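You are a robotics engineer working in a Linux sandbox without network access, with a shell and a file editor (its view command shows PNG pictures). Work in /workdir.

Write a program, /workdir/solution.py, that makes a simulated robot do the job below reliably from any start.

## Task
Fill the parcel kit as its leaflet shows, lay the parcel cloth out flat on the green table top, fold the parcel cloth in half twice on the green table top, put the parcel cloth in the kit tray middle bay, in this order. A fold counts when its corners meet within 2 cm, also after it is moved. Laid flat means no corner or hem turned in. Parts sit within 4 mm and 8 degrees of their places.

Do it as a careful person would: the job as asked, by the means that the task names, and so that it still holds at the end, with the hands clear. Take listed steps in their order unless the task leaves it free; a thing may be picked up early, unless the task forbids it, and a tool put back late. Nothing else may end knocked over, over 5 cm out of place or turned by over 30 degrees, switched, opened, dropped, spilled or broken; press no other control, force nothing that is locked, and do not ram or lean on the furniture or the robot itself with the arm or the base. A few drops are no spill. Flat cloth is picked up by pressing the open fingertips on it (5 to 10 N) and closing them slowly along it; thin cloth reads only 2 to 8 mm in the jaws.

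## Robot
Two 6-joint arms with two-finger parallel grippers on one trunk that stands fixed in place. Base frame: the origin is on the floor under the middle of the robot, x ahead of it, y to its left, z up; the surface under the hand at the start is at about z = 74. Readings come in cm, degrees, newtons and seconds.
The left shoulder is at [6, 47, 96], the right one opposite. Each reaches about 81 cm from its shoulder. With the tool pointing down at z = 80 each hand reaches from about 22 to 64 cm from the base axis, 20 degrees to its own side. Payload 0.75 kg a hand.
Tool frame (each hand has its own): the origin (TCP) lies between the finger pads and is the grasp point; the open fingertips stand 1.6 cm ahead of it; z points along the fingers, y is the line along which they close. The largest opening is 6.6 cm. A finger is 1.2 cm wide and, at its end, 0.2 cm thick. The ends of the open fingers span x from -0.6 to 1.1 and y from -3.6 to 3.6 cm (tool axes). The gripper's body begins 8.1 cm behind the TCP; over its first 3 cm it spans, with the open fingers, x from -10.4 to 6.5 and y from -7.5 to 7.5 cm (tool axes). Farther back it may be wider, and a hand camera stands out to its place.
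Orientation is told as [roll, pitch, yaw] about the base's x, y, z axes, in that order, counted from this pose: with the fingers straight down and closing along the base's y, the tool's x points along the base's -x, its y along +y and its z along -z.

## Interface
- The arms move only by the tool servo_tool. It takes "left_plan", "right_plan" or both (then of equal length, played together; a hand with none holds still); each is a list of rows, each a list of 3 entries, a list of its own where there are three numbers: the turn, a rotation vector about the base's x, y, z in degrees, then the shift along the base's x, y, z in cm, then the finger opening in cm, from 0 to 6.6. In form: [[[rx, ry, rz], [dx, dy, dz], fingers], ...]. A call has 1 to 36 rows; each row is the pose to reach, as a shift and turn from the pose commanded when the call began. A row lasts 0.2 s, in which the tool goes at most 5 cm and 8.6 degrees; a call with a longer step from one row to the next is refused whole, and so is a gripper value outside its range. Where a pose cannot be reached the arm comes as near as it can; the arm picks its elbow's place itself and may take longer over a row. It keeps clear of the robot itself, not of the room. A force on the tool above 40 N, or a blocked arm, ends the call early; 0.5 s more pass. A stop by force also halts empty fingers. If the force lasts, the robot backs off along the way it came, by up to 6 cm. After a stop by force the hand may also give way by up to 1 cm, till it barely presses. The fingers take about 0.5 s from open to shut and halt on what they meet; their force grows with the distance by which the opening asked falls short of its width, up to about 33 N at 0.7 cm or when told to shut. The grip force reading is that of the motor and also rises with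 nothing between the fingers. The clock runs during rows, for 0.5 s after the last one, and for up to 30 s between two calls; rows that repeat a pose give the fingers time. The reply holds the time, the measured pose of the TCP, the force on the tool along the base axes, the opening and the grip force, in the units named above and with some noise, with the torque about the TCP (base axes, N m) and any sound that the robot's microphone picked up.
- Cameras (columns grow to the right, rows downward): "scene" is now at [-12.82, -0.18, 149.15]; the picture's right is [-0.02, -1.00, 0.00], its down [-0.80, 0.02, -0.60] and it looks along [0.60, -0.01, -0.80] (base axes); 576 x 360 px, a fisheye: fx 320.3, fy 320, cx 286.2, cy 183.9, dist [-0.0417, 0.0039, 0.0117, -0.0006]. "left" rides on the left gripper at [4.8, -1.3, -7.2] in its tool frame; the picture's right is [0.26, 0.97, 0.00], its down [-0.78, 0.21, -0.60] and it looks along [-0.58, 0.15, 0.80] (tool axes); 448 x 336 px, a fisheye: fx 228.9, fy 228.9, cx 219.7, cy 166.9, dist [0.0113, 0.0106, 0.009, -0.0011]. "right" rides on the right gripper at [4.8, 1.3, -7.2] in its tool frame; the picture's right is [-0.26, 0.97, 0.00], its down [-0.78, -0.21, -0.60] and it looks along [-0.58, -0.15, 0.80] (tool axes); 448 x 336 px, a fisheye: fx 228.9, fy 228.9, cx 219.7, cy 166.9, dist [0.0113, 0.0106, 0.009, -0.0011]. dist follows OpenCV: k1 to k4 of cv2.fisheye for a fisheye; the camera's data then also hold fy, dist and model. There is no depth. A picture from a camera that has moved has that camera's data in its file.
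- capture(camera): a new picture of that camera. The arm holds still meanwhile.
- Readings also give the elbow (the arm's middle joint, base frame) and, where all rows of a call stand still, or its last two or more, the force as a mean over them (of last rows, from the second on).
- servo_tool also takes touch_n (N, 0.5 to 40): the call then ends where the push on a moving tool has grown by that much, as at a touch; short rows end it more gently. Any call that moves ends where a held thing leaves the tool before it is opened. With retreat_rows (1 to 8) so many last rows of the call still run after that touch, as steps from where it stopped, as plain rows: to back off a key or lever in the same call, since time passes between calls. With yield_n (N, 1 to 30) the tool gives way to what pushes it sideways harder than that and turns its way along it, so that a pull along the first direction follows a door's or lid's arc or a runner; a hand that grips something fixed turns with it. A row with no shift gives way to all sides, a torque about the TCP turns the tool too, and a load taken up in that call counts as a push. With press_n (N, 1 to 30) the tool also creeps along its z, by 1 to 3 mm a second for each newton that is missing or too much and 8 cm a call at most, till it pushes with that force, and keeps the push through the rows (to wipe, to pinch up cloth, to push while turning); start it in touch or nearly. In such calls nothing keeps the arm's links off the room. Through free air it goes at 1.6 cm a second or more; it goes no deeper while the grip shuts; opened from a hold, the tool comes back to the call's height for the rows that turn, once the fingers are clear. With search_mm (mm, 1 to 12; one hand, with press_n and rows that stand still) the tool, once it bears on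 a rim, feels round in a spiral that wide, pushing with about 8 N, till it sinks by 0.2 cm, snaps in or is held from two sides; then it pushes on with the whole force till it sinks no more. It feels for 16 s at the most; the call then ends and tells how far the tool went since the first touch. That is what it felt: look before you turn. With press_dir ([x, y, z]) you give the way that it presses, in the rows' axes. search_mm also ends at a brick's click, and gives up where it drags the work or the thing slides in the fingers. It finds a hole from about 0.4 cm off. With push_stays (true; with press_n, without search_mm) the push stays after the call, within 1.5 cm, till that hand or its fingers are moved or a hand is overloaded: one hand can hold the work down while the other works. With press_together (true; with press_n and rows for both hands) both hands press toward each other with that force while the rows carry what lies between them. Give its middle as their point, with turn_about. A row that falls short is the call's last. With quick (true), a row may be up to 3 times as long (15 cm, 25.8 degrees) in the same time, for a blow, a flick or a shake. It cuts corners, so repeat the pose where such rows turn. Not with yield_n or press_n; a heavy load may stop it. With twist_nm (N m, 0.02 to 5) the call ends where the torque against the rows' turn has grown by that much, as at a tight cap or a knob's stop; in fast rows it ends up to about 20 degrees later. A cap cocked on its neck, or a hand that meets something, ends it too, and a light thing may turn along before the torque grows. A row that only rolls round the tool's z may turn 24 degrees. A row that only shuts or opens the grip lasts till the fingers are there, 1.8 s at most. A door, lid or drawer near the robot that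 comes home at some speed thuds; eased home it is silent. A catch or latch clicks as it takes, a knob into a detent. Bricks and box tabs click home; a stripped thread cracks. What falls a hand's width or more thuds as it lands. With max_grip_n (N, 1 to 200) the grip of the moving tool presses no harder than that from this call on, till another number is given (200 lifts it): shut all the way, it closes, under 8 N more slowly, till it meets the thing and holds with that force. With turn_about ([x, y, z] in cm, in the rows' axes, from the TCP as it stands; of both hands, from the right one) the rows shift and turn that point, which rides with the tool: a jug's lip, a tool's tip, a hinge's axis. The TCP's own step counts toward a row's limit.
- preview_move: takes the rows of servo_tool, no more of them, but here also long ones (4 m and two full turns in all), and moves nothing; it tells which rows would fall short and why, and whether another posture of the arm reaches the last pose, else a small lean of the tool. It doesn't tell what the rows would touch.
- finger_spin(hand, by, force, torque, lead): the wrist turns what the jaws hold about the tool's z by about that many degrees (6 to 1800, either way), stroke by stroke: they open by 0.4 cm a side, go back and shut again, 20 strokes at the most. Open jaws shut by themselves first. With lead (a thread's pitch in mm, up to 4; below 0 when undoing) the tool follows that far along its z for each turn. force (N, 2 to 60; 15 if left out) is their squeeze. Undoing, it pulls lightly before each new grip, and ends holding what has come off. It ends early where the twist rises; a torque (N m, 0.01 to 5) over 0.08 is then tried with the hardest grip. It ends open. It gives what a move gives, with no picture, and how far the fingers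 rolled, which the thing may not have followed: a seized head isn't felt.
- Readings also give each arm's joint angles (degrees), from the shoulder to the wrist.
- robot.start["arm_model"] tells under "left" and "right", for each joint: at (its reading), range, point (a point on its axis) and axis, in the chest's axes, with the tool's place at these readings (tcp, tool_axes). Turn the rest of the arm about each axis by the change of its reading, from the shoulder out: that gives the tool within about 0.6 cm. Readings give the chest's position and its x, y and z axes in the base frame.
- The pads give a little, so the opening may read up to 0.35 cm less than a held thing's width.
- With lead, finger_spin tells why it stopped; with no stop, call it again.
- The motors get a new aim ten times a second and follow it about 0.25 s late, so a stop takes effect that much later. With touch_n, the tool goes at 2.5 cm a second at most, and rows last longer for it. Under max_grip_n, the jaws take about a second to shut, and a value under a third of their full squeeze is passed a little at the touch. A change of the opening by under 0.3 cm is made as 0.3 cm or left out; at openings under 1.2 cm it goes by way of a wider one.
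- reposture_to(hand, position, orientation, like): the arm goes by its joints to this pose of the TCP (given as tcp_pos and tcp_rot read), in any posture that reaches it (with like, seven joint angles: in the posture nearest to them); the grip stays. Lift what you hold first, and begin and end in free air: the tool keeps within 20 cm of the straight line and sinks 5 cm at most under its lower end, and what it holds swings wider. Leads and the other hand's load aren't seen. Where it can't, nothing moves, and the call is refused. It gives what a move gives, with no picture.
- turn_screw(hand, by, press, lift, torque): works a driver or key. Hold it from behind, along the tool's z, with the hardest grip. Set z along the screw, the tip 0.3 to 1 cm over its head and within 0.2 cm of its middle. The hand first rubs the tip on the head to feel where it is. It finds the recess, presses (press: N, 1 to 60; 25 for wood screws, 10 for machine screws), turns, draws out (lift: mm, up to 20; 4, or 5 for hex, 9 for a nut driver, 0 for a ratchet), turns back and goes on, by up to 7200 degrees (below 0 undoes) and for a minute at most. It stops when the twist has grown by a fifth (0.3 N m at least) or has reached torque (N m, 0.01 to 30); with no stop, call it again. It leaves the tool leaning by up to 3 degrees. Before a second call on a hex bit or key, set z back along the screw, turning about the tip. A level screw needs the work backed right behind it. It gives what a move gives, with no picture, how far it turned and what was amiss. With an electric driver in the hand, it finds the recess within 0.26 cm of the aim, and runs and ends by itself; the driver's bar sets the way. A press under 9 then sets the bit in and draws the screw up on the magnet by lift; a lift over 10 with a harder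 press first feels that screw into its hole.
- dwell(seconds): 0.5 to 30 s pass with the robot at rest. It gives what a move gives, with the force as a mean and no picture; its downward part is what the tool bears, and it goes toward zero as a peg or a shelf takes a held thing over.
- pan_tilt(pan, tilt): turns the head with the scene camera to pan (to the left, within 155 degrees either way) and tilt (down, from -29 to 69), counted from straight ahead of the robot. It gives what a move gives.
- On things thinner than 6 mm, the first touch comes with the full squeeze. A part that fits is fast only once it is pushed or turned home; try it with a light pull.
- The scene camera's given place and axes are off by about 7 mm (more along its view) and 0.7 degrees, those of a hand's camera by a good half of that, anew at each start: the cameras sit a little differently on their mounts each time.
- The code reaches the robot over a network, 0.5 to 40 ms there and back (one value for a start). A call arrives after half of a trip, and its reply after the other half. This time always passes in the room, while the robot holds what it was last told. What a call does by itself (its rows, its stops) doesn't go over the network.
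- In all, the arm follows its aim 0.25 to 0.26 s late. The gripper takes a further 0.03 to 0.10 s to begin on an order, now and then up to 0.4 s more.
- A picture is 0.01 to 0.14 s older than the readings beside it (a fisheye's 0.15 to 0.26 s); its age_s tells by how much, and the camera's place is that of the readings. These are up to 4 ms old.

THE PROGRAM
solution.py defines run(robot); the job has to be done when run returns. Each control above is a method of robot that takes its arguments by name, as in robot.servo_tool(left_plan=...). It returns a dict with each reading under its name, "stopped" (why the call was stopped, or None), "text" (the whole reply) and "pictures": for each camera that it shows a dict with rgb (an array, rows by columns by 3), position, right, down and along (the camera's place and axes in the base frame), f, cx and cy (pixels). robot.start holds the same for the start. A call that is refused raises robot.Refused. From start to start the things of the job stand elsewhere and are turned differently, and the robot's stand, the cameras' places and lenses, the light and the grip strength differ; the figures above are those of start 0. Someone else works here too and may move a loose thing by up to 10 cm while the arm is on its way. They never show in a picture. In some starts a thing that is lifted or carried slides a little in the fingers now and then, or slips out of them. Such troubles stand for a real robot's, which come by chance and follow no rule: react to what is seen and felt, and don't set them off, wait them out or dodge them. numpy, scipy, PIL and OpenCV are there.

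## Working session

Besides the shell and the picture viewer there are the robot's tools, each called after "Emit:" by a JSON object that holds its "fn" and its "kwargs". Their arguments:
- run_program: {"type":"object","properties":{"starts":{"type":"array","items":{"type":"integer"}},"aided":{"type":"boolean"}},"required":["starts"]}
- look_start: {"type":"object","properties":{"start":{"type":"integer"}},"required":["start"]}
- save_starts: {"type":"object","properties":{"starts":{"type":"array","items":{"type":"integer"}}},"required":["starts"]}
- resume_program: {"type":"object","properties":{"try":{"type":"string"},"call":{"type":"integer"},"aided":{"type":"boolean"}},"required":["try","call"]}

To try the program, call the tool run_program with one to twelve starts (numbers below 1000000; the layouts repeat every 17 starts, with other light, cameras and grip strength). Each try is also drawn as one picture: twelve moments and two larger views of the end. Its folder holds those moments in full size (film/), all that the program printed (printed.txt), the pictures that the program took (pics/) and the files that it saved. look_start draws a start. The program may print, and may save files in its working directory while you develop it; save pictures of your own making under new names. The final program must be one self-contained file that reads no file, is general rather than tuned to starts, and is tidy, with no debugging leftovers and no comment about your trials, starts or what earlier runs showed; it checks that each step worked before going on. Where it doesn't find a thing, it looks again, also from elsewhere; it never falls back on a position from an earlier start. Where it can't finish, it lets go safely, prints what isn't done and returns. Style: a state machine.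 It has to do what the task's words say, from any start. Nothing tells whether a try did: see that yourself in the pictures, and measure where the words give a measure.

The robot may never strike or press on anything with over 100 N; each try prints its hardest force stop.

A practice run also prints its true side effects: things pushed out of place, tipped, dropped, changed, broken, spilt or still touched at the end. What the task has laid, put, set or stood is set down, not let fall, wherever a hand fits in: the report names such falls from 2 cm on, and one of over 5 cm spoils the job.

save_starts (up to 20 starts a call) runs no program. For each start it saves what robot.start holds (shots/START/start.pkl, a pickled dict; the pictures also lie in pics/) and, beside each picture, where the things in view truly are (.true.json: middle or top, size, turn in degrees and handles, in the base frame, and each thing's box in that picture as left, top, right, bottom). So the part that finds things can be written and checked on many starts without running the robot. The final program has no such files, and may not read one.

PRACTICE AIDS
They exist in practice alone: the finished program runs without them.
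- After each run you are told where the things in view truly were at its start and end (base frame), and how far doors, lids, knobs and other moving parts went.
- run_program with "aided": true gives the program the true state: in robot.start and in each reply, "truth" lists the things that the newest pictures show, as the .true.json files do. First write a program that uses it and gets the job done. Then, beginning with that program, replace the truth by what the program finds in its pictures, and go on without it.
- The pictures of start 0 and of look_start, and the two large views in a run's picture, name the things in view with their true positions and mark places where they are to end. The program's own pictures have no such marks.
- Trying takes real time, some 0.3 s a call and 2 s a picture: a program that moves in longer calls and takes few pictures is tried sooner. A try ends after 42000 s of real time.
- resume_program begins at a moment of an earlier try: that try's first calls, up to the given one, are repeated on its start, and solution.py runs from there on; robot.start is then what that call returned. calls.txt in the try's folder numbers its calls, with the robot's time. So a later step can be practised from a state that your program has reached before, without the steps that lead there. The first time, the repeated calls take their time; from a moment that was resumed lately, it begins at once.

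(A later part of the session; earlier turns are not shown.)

View /workdir/pics/m1_224.png

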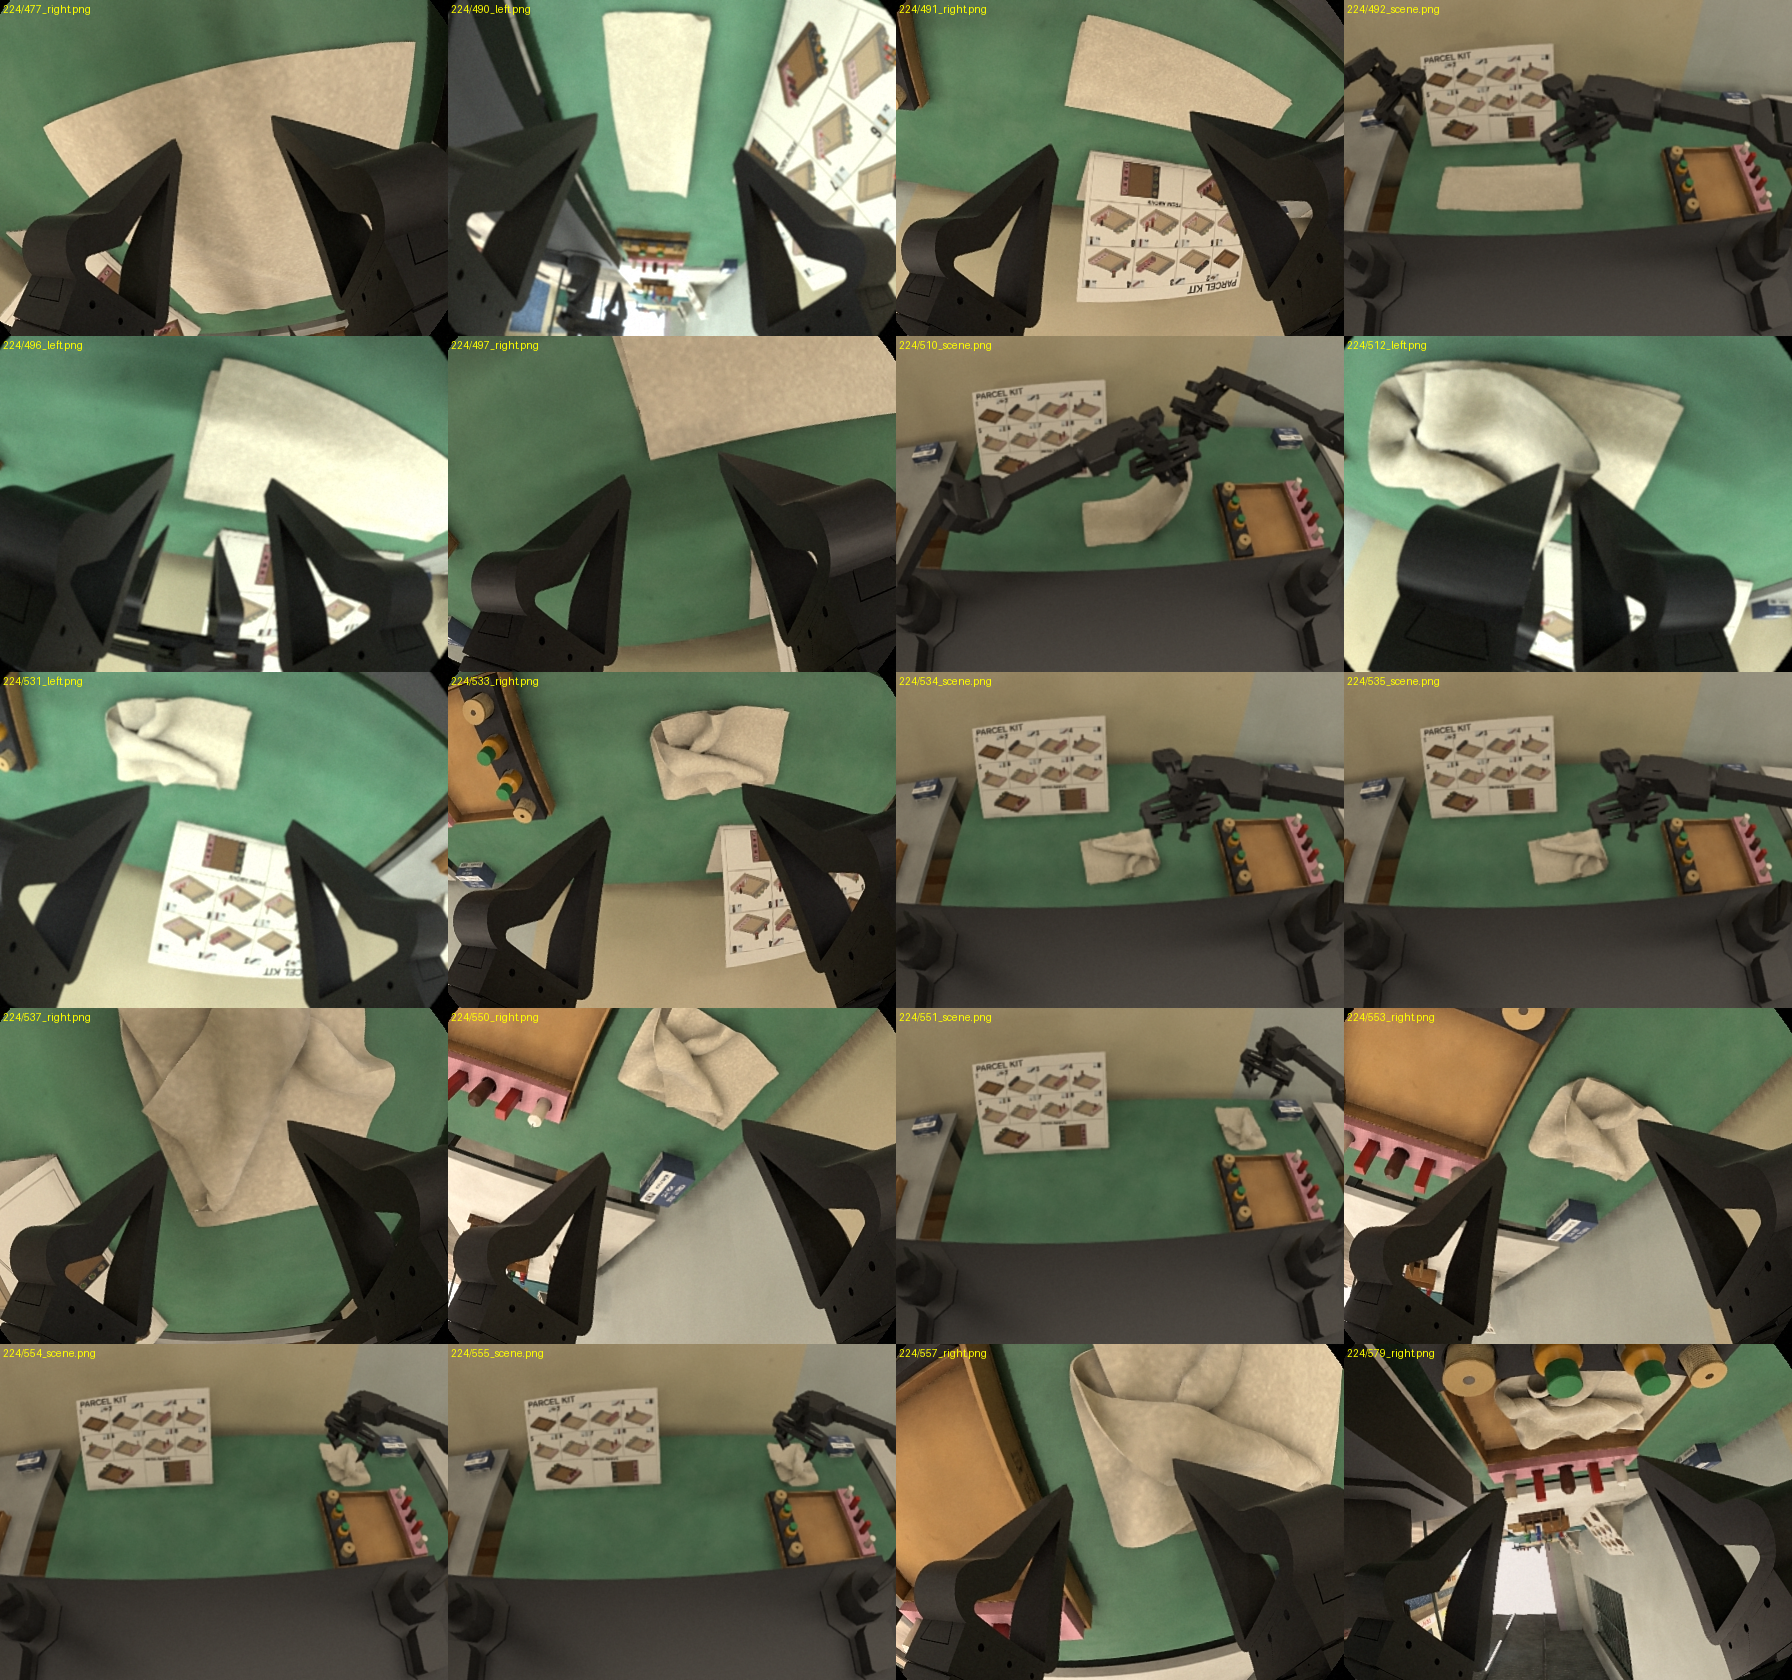

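View /workdir/pics/m1_232.png

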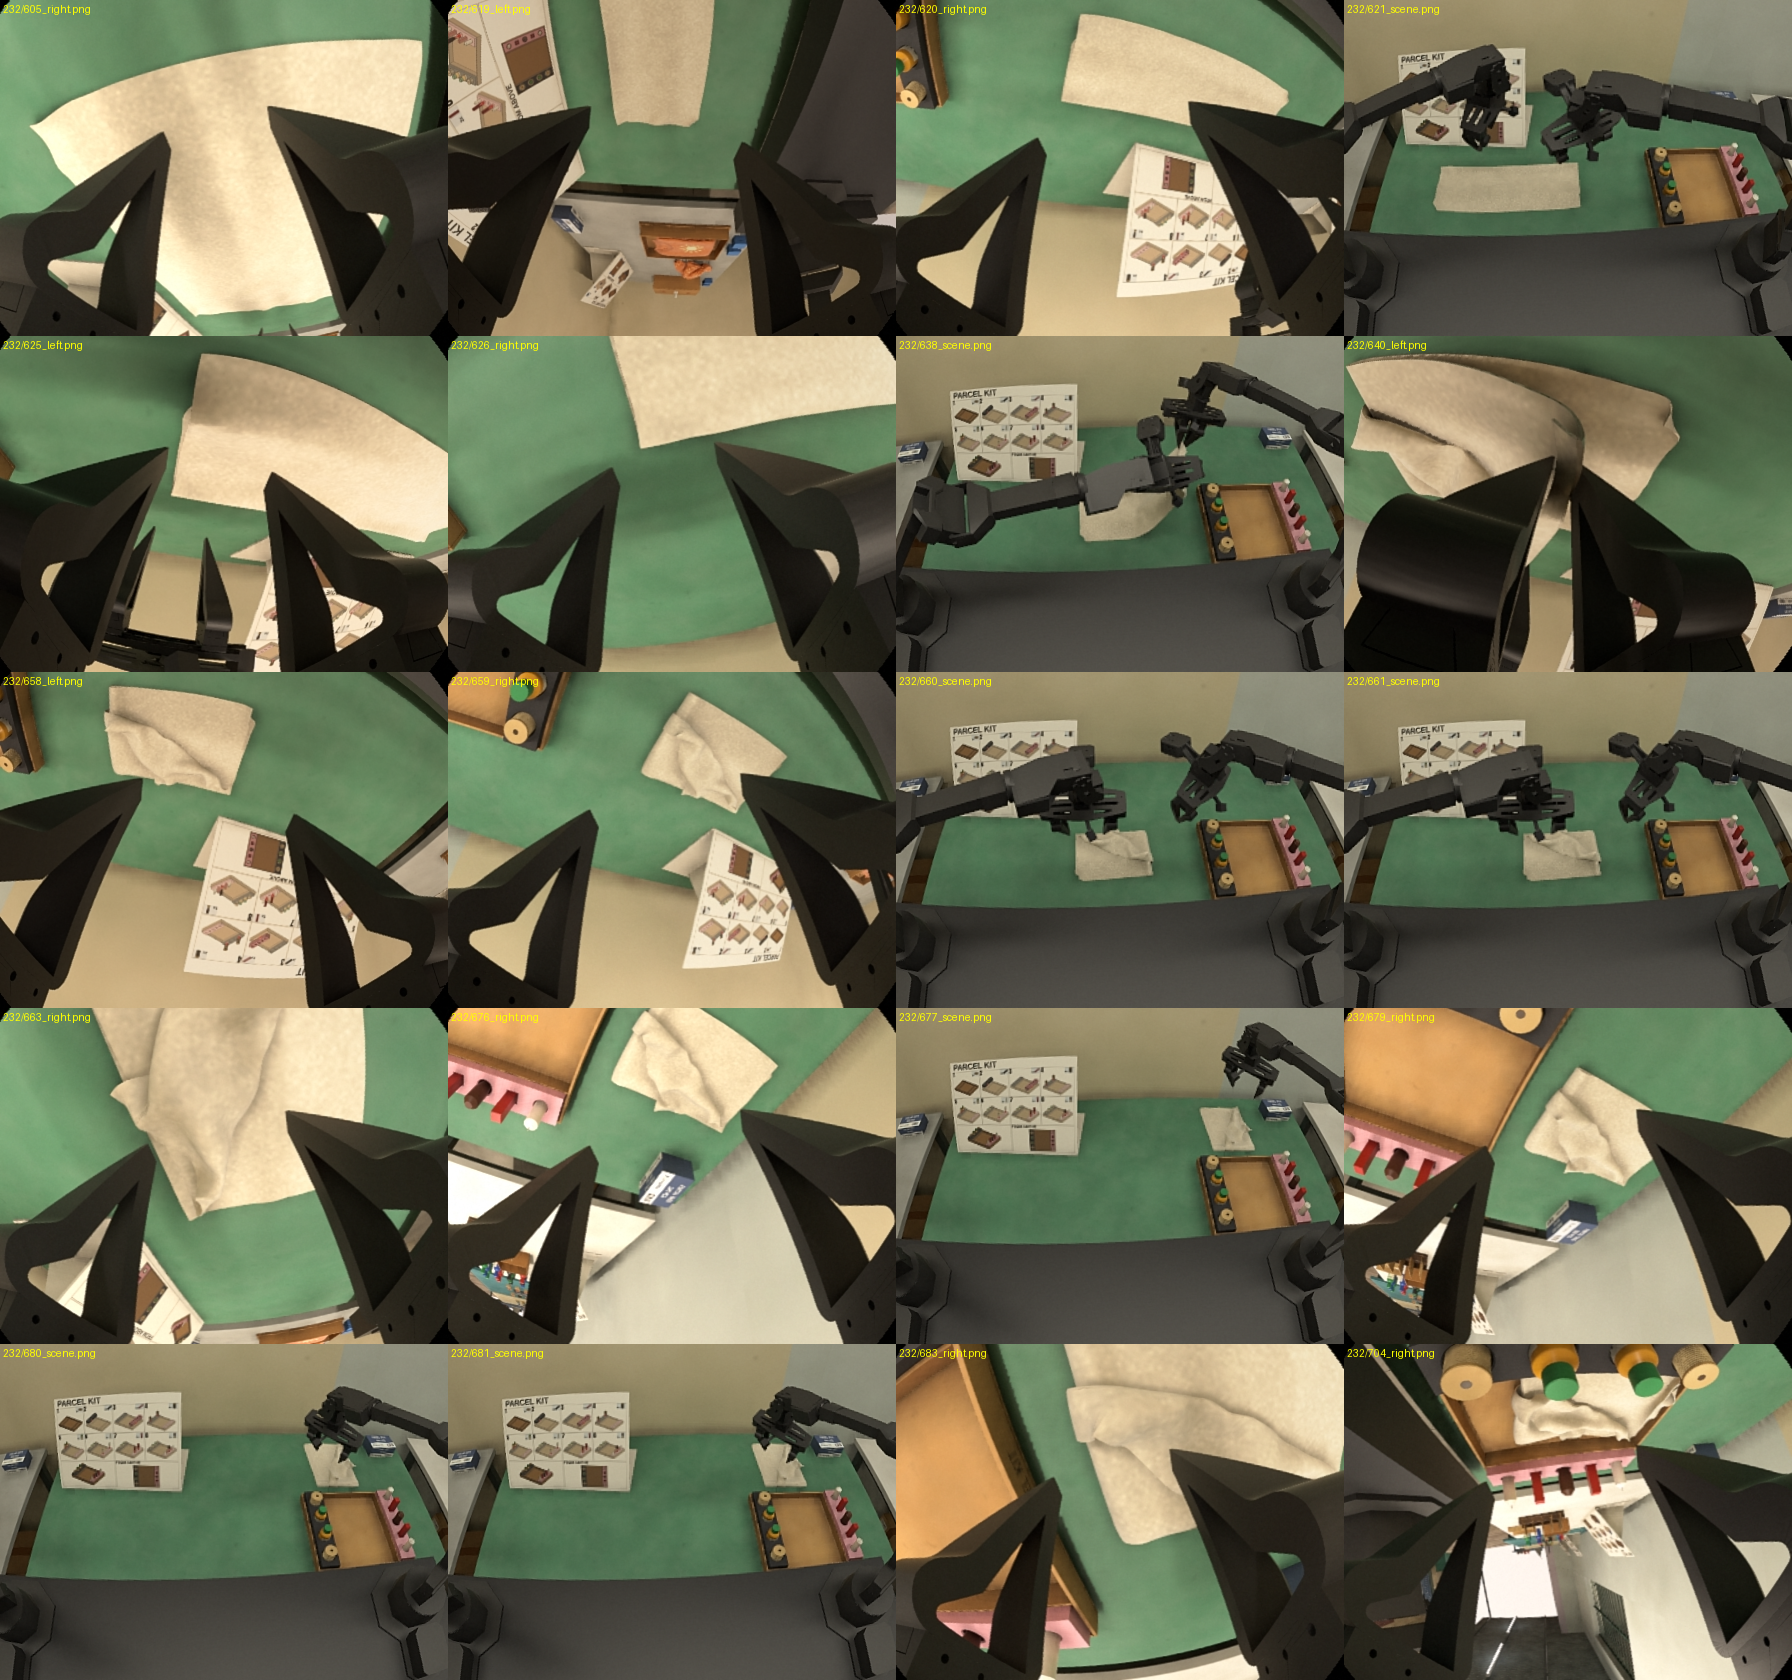

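View /workdir/pics/m1_221.png

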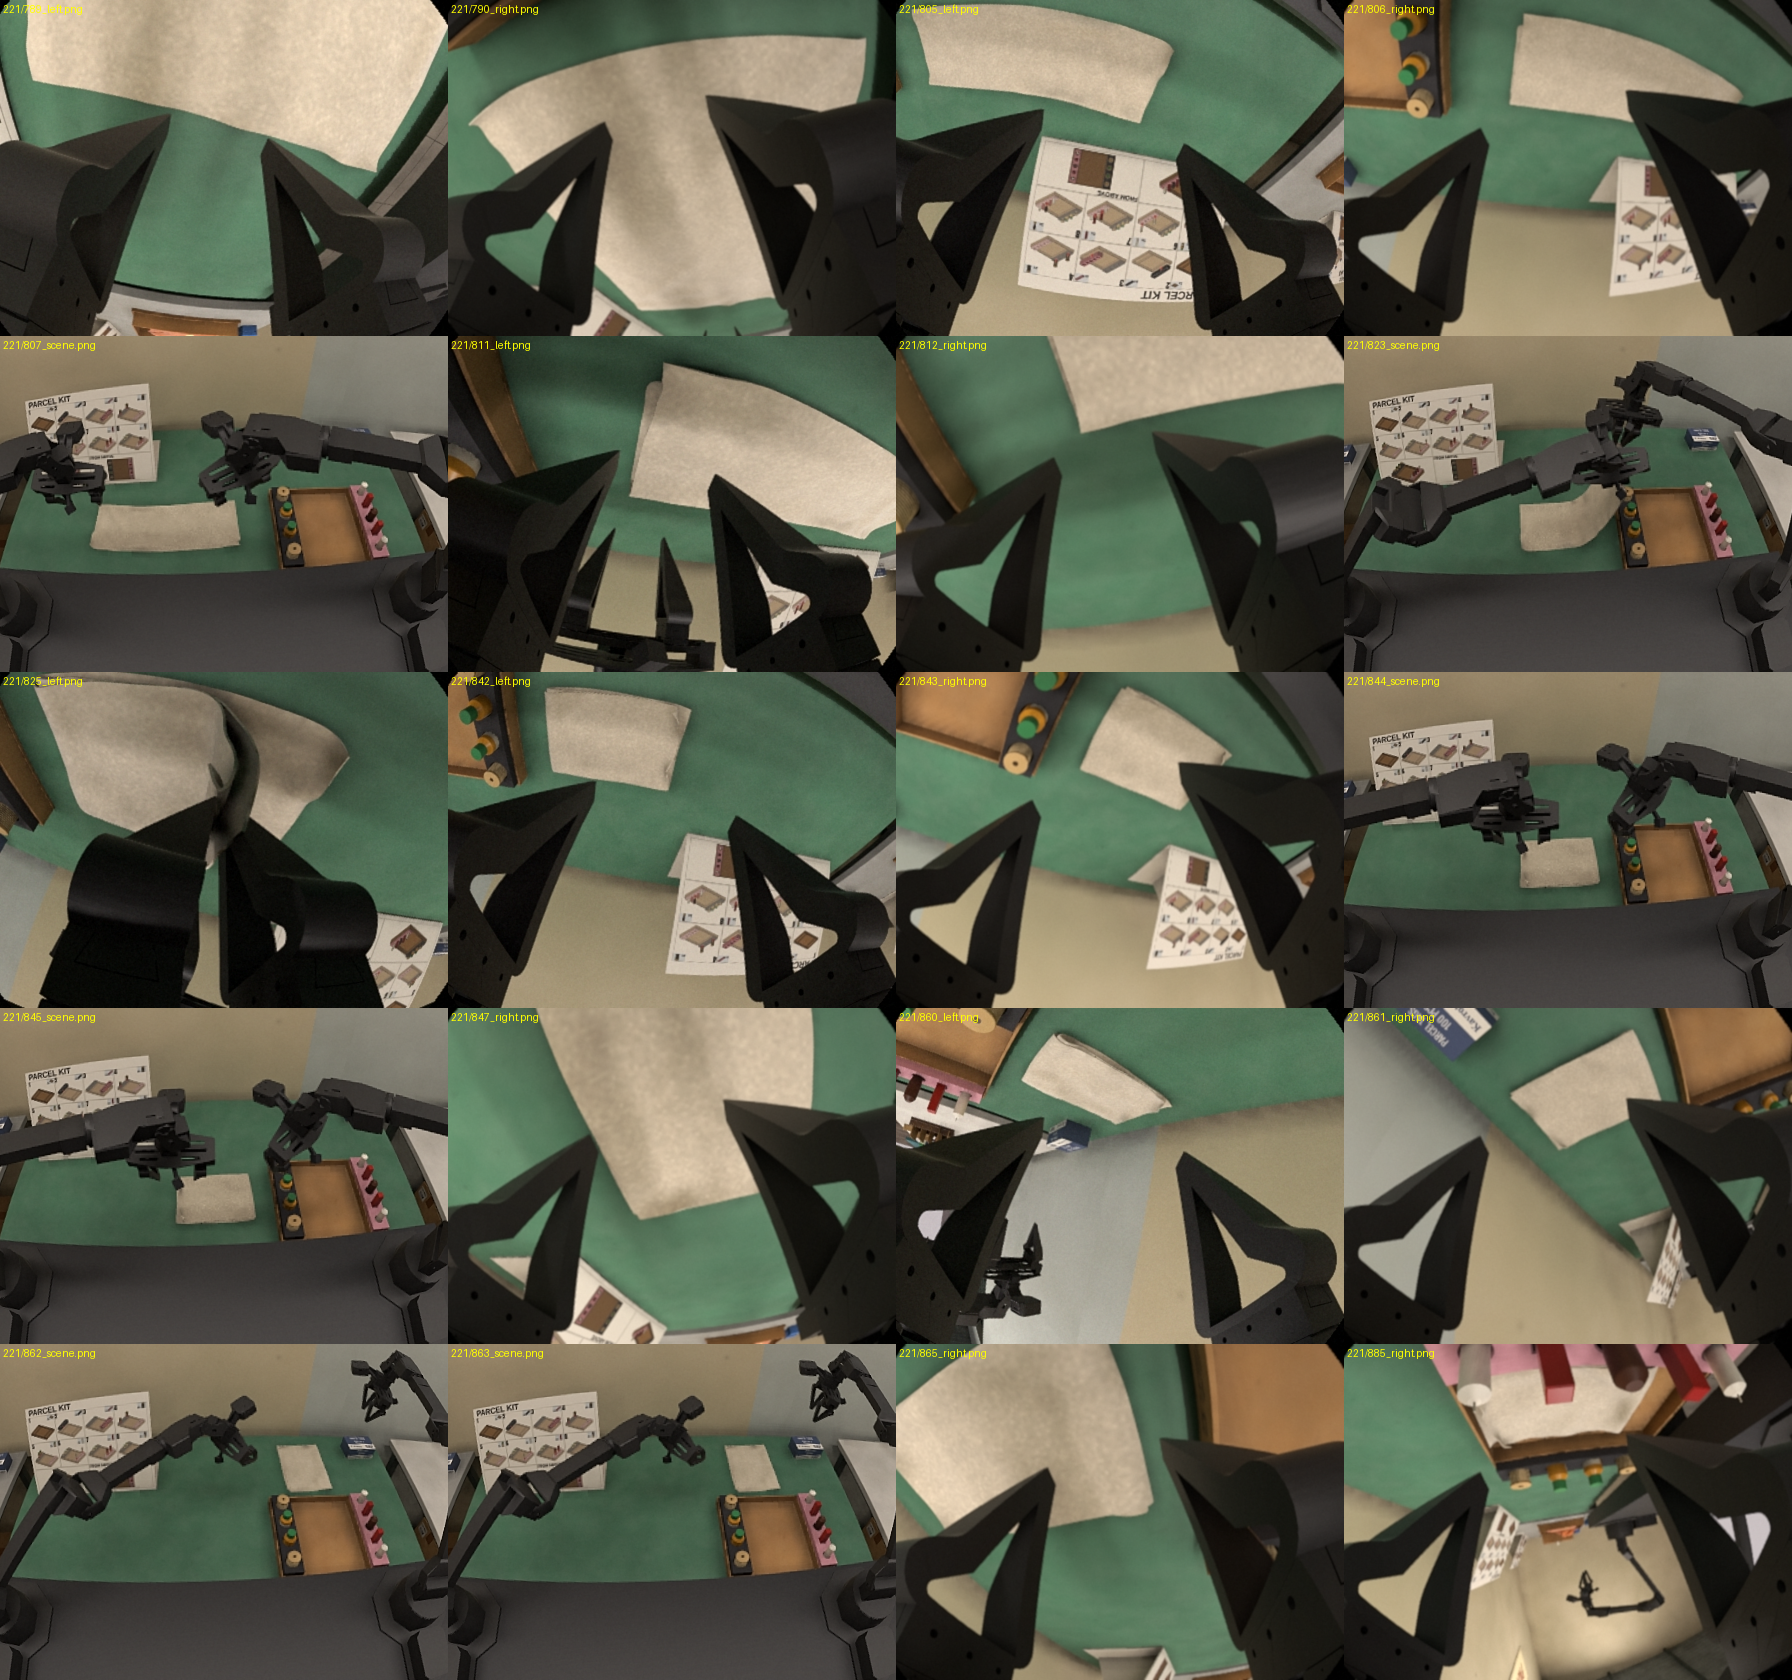

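View /workdir/pics/m1_225.png

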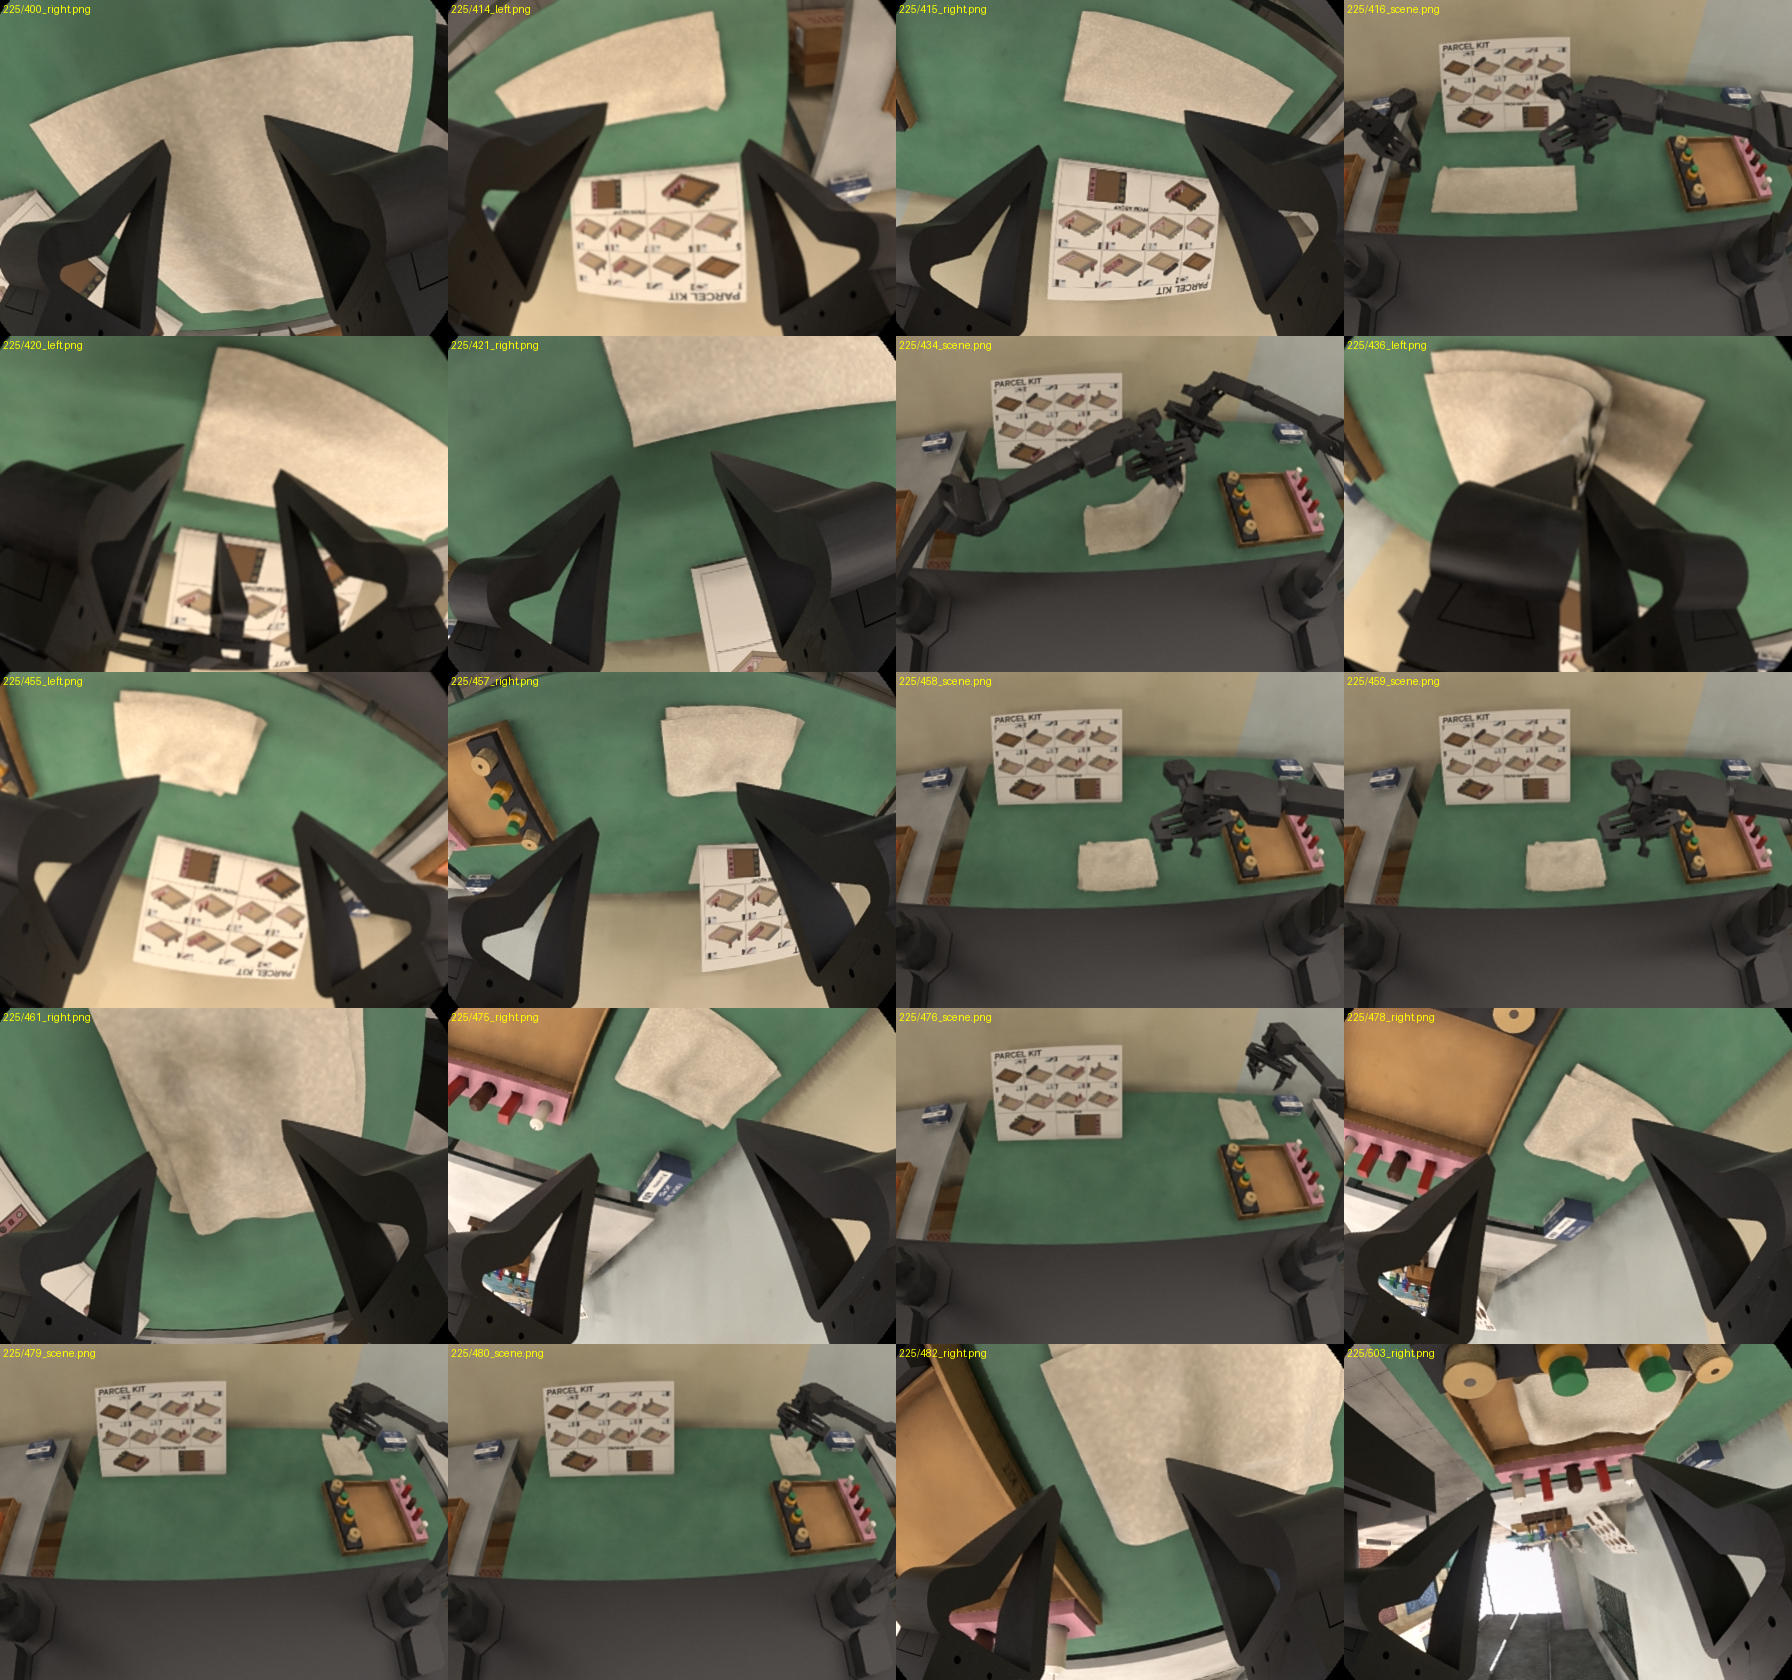

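```bash
cd /workdir; cat src/g_cloth.py
```

```text
# ---------------------------------------------------------------- handling cloth

PLY = 0.1
LEANS = np.array([np.zeros(3)] + [angle * axis for angle in (12, 24, 36, 48) for axis in ring(12)])
LEANED = np.array([rot(lean) for lean in LEANS])


def trailing(end, away, length, drag, slack=0.0):
    """Stops that lay hanging cloth down so that it trails from just short of end in the direction away.

    It hangs taut all the way, so its tail is dragged a little; any slack is piled up halfway along.
    """
    laid, dragged, piled = np.array([[-0.12, 0.04, 0.16, 0.33, 0.55, 0.78, 0.92], [0, 0.25, 0.6, 0.7, 0.8, 0.9, 0.97],
                                     [1, 1, 1, 1, 0, 0, 0]])[..., None]
    length -= slack
    return (end + (length * (1 - laid.clip(0)) ** 1.7 + drag * (1 - dragged)) * away
            + (length * (1 - laid) + slack * piled + 0.7) * Z)


def grazing(tips, length, run):
    """Stops that sweep hanging cloth ahead over the table, from so far before the place for its tips, and then lay it down."""
    ahead = np.r_[-run, 2.5 - run, np.array([0.11, 0.47, 0.77, 0.93, 1]) * (length + 0.5)]
    heights = np.r_[length + 5.2, length + 2.8, np.array([0.84, 0.6, 0.3, 0.1, 0]) * length + 0.7]
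    return tips + ahead[:, None] * X + heights[:, None] * Z


def upright_yaw(T):
    return heading(swing(T[:3, 2], -Z) @ T[:3, 1]) - 90


def contact(T):
    """The point of the shut fingertips that bears on the table at this pose, in the tool's axes."""
    return PAD - 0.85 * np.clip(T[..., 2, :1] / 0.2, -1, 1) * X


class Grab:
    """A pinch: the open fingertips stand about a point, and close along a heading, give or take the slack.

    The cloth is then taken through the stops, with the hand's spins about the vertical; a stop is a
    place for the fingertips in the air, or another grab on the table.
    """

    def __init__(self, point, closing, opening, slack=0):
        self.point, self.closing, self.opening, self.slack = point, closing, opening, slack
        self.draw, self.stops, self.spins = np.zeros(3), (), ()
        self.widths, self.force = (0.12, OPEN), 9

    def attitudes(self, yaw):
        """The orientations of the tool that serve at this yaw, and their costs."""
        pitches = np.arange(-48, 49, 4)
        return tool(yaw, pitches), (pitches / 28) ** 2

    def shutting(self, T, share):
        """The tool's pose when the fingers have shut by this share, if it stood at T with them open."""
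        return T

    def opening_out(self, T, share):
        """The tool's pose when the fingers have opened by this share, if it stood at T with them shut."""
        return shifted(T, -0.9 * share * self.draw)

    def vary(self, width):
        """Changes the grab after it has ended at a wrong width; tells how far that moves the shut fingers."""
        self.opening = min(self.opening + 0.4, OPEN)
        return np.zeros(3)

    @classmethod
    def skid(cls, points, closings, opening, slack=0):
        """A grab that is not shut, but slides on the table through these points."""
        grab, *stops = (cls(point, closing, opening, slack=slack) for point, closing in zip(points, closings))
        grab.stops, grab.spins = stops, np.array(closings[1:]) - closings[0]
        return grab


class Touch(Grab):
    """Fingertips that only bear on a point, so that the hand may lean any way."""

    def attitudes(self, yaw):
        return LEANED @ tool(yaw), (norm(LEANS) / 30) ** 2


class Ear:
    """A corner whose edges run along and across."""

    def __init__(self, tip, along, across):
        self.tip, self.axes = tip, np.array([along, across])


class Shove(Grab):
    """A pinch at an edge: the outer finger sets out so far inside an ear's edges, and shoves it to the inner one.

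    That one stands still, higher by the thickness of the cloth under it; the hand moves on by its draw.
    The rises tell, for two shares of the shutting, by how many of these thicknesses it is to be higher.
    """

    def __init__(self, ear, margins, opening, thickness, widths=(0.12, OPEN)):
        self.along, self.across = ear.axes
        super().__init__(ear.tip + margins @ ear.axes + opening / 2 * self.along, heading(self.along), opening)
        self.draw, self.thickness, self.widths = opening / 2 * self.along, thickness, widths
        self.rises = ((0, 0.6), (0.9, 1.35))

    def heel(self, slope):
        return rot(np.degrees(slope) * np.cross(self.along, Z))

    def attitudes(self, yaw):
        R, costs = super().attitudes(yaw)
        return self.heel(self.thickness / self.opening) @ R, costs

    def fingertip(self, T, opening):
        """Where the outer fingertip bears; for an opening below zero, the inner one."""
        return apply(T, contact(T) - opening / 2 * np.sign(T[:3, 1] @ self.along) * Y)

    def rocked(self, T, opening, slope, place):
        """The pose that is steeper than T by this slope, and has that fingertip at this place."""
        return pose(place, self.heel(slope)) @ shifted(T, -self.fingertip(T, opening))

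    def shutting(self, T, share):
        opening = max(self.opening * (1 - share), 2 * self.thickness)
        slope = min(self.thickness * np.interp(share, *self.rises) / opening, 0.24)
        return self.rocked(T, opening, slope - self.thickness / self.opening,
                           self.fingertip(T, self.opening) + (self.opening - opening) * self.along)

    def vary(self, width):
        wider, shift = (-0.5, -0.5 * self.along) if width > self.widths[1] else (0.3, 0.6 * self.across)
        self.opening = min(self.opening + wider, OPEN)
        self.draw = self.opening / 2 * self.along
        return shift


class Hands:
    """Pinches cloth with one hand or both, carries it and lays it down."""

    def __init__(self, rig, cloth):
        self.rig, self.cloth = rig, cloth

    @property
    def holding(self):
        return [arm for arm in self.rig.arms if arm.grip == 0 and not arm.load and arm.width > 0.07]

    # ------------------------------------------------------------ planning

    def stances(self, arm, stop, yaw):
        """Poses and costs at a stop, for a hand that comes with about this yaw."""
        if isinstance(stop, Grab):
            _, poses, costs = zip(*self.footings(arm, stop, yaw + wrap(stop.closing + 90 - yaw, 180)))
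            return np.concatenate(poses), np.concatenate(costs)
        R = LEANED @ tool(yaw)
        poses = pose(stop - R @ PAD, R)
        return poses, (norm(LEANS) / 30) ** 2 + self.rig.effort(arm, poses, poses, 1.5, [self.cloth])

    def footings(self, arm, grab, yaw):
        """For each yaw about this one: that yaw, and poses and costs for the shut fingers."""
        for off in range(-grab.slack, grab.slack + 1, 15):
            R, costs = grab.attitudes(yaw + off)
            poses = pose(grab.point, R) @ pose(-contact(R))
            poses[:, 2, 3] += grab.point[2] - lowest_tip(poses, grab.opening)
            efforts = self.rig.effort(arm, poses, shifted(poses, 5 * Z), grab.opening, [self.cloth])
            if grab.draw.any():
                poses = shifted(poses, grab.draw)
                efforts = np.maximum(efforts, self.rig.effort(arm, poses, poses, 1.5, [self.cloth]))
            yield yaw + off, poses, costs + (off / 25) ** 2 + efforts

    def pinches(self, arm, grab):
        return [entry for flip in (-90, 90) for entry in self.footings(arm, grab, grab.closing + flip)
                if np.isfinite(entry[2]).any()]

    def ease(self, arm, grab):
        return min((costs.min() for _, _, costs in self.pinches(arm, grab)), default=np.inf)

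    def courses(self, arm, grab):
        """For each yaw at which the hand can pinch: the poses and costs at the pinch and at each stop."""
        for yaw, poses, costs in self.pinches(arm, grab):
            course = [(poses, costs)]
            for stop, spin in zip(grab.stops, grab.spins):
                course.append(self.stances(arm, stop, yaw + spin))
                if not np.isfinite(course[-1][1]).any():
                    break
            else:
                yield course

    def together(self, choices, before):
        """The cheapest cost and poses, one of each hand's choices, that keep the hands apart."""
        ranked = []
        for arm, (poses, costs) in choices.items():
            if before:
                jumps = np.abs(arm.ik(poses)[0] - arm.ik(before[arm])[0]).max(1)
                costs = np.where(jumps < 150, costs + norm(poses[:, :3, 2] - before[arm][:3, 2]), np.inf)
            best = np.argsort(costs)[:min(28, np.isfinite(costs).sum())]
            centres, radii = arm.balls(poses[best], 2.5)
            ranked.append([(costs[k], poses[k], (own, radii)) for k, own in zip(best, centres)])
        for entries in sorted(itertools.product(*ranked), key=lambda entries: sum(e[0] for e in entries)):
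            if len(entries) == 1 or apart(entries[0][2], entries[1][2]) > 2.0:
                return sum(e[0] for e in entries), {arm: e[1] for arm, e in zip(choices, entries)}
        return np.inf, None

    def plan(self, grabs):
        """The hands' cheapest poses at the pinch and at each stop; None if there are none."""
        def least(courses):
            return sum(costs.min() * (0.2 if k else 1) for course in courses for k, (_, costs) in enumerate(course))

        best = (np.inf, None)
        options = itertools.product(*(list(self.courses(arm, grab)) for arm, grab in grabs.items()))
        for courses in sorted(options, key=least)[:25]:
            total, plan = 0, []
            for choices in zip(*courses):
                if max(total, least(courses)) < best[0]:
                    cost, poses = self.together(dict(zip(grabs, choices)), plan and plan[-1])
                    total += cost * (0.2 if plan else 1)
                    plan.append(poses)
            if len(plan) == len(courses[0]) and total < best[0]:
                best = (total, plan)
        return best[1]

    def onward(self, stops):
        """The poses that take the hands on through these stops; None if there are none."""
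        plan = [{arm: arm.tcp for arm in stops}]
        for own in zip(*stops.values()):
            choices = {arm: self.stances(arm, stop, upright_yaw(arm.tcp)) for arm, stop in zip(stops, own)}
            plan.append(self.together(choices, plan[-1])[1])
            if not plan[-1]:
                return None
        return plan[1:]

    # ------------------------------------------------------------ moving

    def staging(self, arm, T, away):
        """A pose in free air, farther from the other hand, from which the tool glides to T."""
        poses = np.array([shifted(T, 1.5 * away + back * unit(arm.shoulder - pos(T)) + up * Z)
                          for back, up in ((5, 3), (5, 8), (2.5, 8), (0, 8))] + [T])
        ways = np.array([shifted(T, share * (pos(poses) - pos(T))) for share in (1, 0.7, 0.4)])
        gaps = self.rig.clearance(arm, ways.reshape(-1, 4, 4), alone=True).reshape(3, -1) + [[0], [0.5], [1]]
        return poses[np.where(arm.ik(poses)[1] > 0, np.minimum(gaps.min(0), 2.0), -np.inf).argmax()]

    def hover(self, grabs, poses):
        """Brings the hands over the places where their grabs begin, and parks a hand that has none."""
        for arm in poses:
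            arm.grip = grabs[arm].opening
        above = {arm: shifted(T, 5 * Z - grabs[arm].draw) for arm, T in poses.items()}
        goals = {arm: arm.park for arm in self.rig.arms if norm(pos(arm.tcp) - pos(arm.park)) > 3} | above
        crowded = len(above) == 2 and apart(*(arm.balls(T, OPEN) for arm, T in above.items())) < 7
        if crowded:
            middle = np.mean([pos(T) for T in above.values()], 0)
            goals = {arm: self.staging(arm, T, unit(pos(T) - middle)) for arm, T in above.items()}
        self.rig.go_all(goals)
        if crowded:
            self.rig.glide({arm: [T] for arm, T in above.items()})

    def press(self, poses, force):
        """Presses the fingertips down at these poses; gives the poses at which they bear."""
        def push(poses):
            self.rig.must({arm: np.array([arm.pressing(arm.ik(T)[0], share * force) for share in (0, 0.4, 0.8, 1)])
                           for arm, T in poses.items()}, free=False, cloth=True)

        self.rig.glide({arm: [shifted(T, 0.3 * Z)] for arm, T in poses.items()}, 0.6, free=False, cloth=True)
        push(poses)
        gaps = {arm: arm.tcp[2, 3] - T[2, 3] for arm, T in poses.items()}
        others = {arm: shifted(poses[arm], (gap - 0.07 * (gap > 0)) * Z) for arm, gap in gaps.items() if not -0.2 < gap < 0.16}
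        if others:
            push(others)
        log('pressed', [(pos(a.tcp) - pos(T), a.force, a.tcp[2, 1] * 57, a.tcp[2, 0] * 57) for a, T in poses.items()])  # DBG
        return poses | others

    def stroke(self, poses, ways, openings, force):
        """Presses the fingertips down and takes them along their ways, while they slowly go to these openings."""
        poses = self.press(poses, force)
        rows = int(max(abs(openings[arm] - arm.width) for arm in poses) / 0.35) + 1
        paths = {arm: np.array([arm.pressing(arm.ik(ways[arm](T, share))[0], force)
                                for share in np.linspace(0, 1, rows + 1)[1:]]) for arm, T in poses.items()}
        self.rig.must(paths, free=False, openings=openings, cloth=True, max_grip_n=200)
        log('stroked', [(pos(a.tcp) - pos(ways[a](T, 1)), a.force, a.width) for a, T in poses.items()])  # DBG

    def level(self, shoves, poses):
        """Feels for the table with the outer fingers and for the cloth with the inner ones; gives the poses at which both bear."""
        felt = {arm: [] for arm in poses}
        for side in (1, -1):
            openings = {arm: side * arm.width for arm in poses}
            self.press({arm: shoves[arm].rocked(T, openings[arm], 0.09 * side, shoves[arm].fingertip(T, openings[arm]))
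                        for arm, T in poses.items()}, 5)
            for arm, T in poses.items():
                felt[arm].append((shoves[arm].fingertip(arm.tcp, openings[arm]) - shoves[arm].fingertip(T, openings[arm]))[2])
        log('level', [(a.name, shoves[a].thickness, 'table', felt[a][0], 'rise', shoves[a].thickness + felt[a][1] - felt[a][0]) for a in poses])  # DBG
        return {arm: shoves[arm].rocked(poses[arm], arm.width, np.clip(inner - outer, -0.25, 0.25) / arm.width,
                                        shoves[arm].fingertip(poses[arm], arm.width) + outer * Z)
                for arm, (outer, inner) in felt.items()}

    def drag(self, plan, force):
        """Presses the fingertips on the cloth at the plan's first poses, and slides it along through the others."""
        self.press(plan[0], force)
        for before, poses in zip(plan, plan[1:]):
            self.rig.glide({arm: [shifted(T, (arm.tcp - before[arm])[2, 3] * Z)] for arm, T in poses.items()},
                           1.8, force, free=False, cloth=True)
            log('dragged', [(pos(a.tcp) - pos(T), a.force, np.degrees(np.arccos(-T[2, 2]))) for a, T in poses.items()])  # DBG
        self.lift(plan[0], 7)

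    def lift(self, arms, height):
        """Raises the fingertips to this height, whether or not the pleats stay in them."""
        self.rig.glide({arm: [shifted(arm.tcp, (TABLE + height - lowest_tip(arm.tcp)) * Z)] for arm in arms},
                       0.9, free=False, cloth=True)

    def take(self, grabs, poses):
        """Pinches until each hand holds cloth as thick as its grab is to catch."""
        for attempt in range(4):
            starts = {arm: shifted(T, -grabs[arm].draw) for arm, T in poses.items()}
            self.rig.glide({arm: [shifted(T, Z)] for arm, T in starts.items()})
            if all(isinstance(grab, Shove) for grab in grabs.values()):
                starts = self.level(grabs, starts)
            self.stroke(starts, {arm: grabs[arm].shutting for arm in poses}, dict.fromkeys(poses, 0),
                        attempt + max(grabs[arm].force for arm in poses))
            self.lift(poses, 2.0)
            log('lifted', attempt, [(a.name, grabs[a].opening, a.width) for a in poses]); dbg.shots(self, 'pinched')  # DBG
            poses = {arm: T for arm, T in poses.items() if arm.width < 0.07
                     or attempt < 2 and not grabs[arm].widths[0] <= arm.width <= grabs[arm].widths[1]}
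            if not poses:
                return
            widths = {arm: arm.width for arm in poses}
            if any(grabs[arm].draw.any() for arm in poses):
                self.undo(grabs, poses)
            poses = {arm: shifted(T, grabs[arm].vary(widths[arm])) for arm, T in poses.items()}
            self.rig.fingers({arm: grabs[arm].opening for arm in poses})
        raise Retry("a pinch caught no cloth")

    def carry(self, plan, step=2.0, free=False):
        if not plan:
            raise Retry("the hands cannot carry the cloth that way")
        self.rig.glide({arm: [poses[arm] for poses in plan] for arm in plan[0]}, step, free=free, cloth=True)
        if len(self.holding) < len(plan[0]):
            raise Retry("the cloth has left the fingers")

    def stretch(self, poses):
        """Draws the hands apart along y until the cloth holds them back; tells how far apart they are then."""
        (left, right), lags = self.rig.arms, []
        for _ in range(22):
            poses = {left: shifted(poses[left], 0.8 * Y), right: shifted(poses[right], -0.8 * Y)}
            self.carry([poses], 1.0)
            span = norm(apply(left.tcp, PAD) - apply(right.tcp, PAD))
            lags.append((poses[left] - poses[right] - left.tcp + right.tcp)[1, 3])
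            if lags[-1] > min(lags) + 0.8 or span > 41:
                break
        log('stretch', span, lags)  # DBG
        return span

    def undo(self, grabs, poses):
        """Opens the fingers while they press, which smooths the cloth between them."""
        self.stroke(poses, {arm: grabs[arm].opening_out for arm in poses}, {arm: grabs[arm].opening for arm in poses}, 6)
        self.lift(poses, 1.8)

    def lay(self, grabs, plan):
        """Carries the cloth along the plan, undoes the pinches at its end, and draws the hands back."""
        self.carry(plan and plan[:-1] + [{arm: shifted(T, up * Z) for arm, T in plan[-1].items()} for up in (2.4, 0.9)], 1.7)
        dbg.shots(self, 'landing')  # DBG
        self.undo(grabs, plan[-1])
        self.rig.glide({arm: [shifted(arm.tcp, 7 * Z)] for arm in grabs})

    def loosen(self, arms, opening, move, way_out):
        """Opens the fingers a little while the hands make a small move, and draws them out of the cloth."""
        self.rig.glide({arm: [shifted(arm.tcp, move)] for arm in arms}, norm(move) / 4, free=False, cloth=True,
                       openings=dict.fromkeys(arms, opening))
        self.rig.glide({arm: [shifted(arm.tcp, way_out + onward) for onward in (0, 6 * Z + 2 * unit(arm.shoulder - pos(arm.tcp)))]
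                        for arm in arms}, 1.2, free=False, cloth=True)

    def wipe(self, arm, shoves):
        """Smooths ears outward where the hand reaches them: the inner finger pins the cloth while the other sweeps over it."""
        for shove in shoves:
            plan = self.onward({arm: [shove]})
            log('wipe', shove.point[:2], plan and plan[0][arm])  # DBG
            if plan:
                self.rig.glide({arm: [shifted(plan[0][arm], 3.5 * Z)]}, 1.5, openings={arm: 0.9})
                self.stroke(plan[0], {arm: shove.opening_out}, {arm: OPEN}, 5)
                self.lift([arm], 8)
                dbg.status('wiped')  # DBG

    def release(self, arms):
        self.rig.fingers({arm: 4.0 for arm in arms}, step=1.5)
        self.rig.glide({arm: [shifted(arm.tcp, 2 * Z), shifted(arm.tcp, 9 * Z)] for arm in arms}, 1.8)
```

```bash
cd /workdir; python3 - <<'EOF'
from PIL import Image, ImageDraw
import glob
for s in (223,228): print(Image.open(f'runs/034_start{s}/film.png').size, Image.open(sorted(glob.glob(f'runs/034_start{s}/film/*'))[-1]).size)
EOF
```

```text
(1280, 1000) (640, 400)
(1280, 1000) (640, 400)
```

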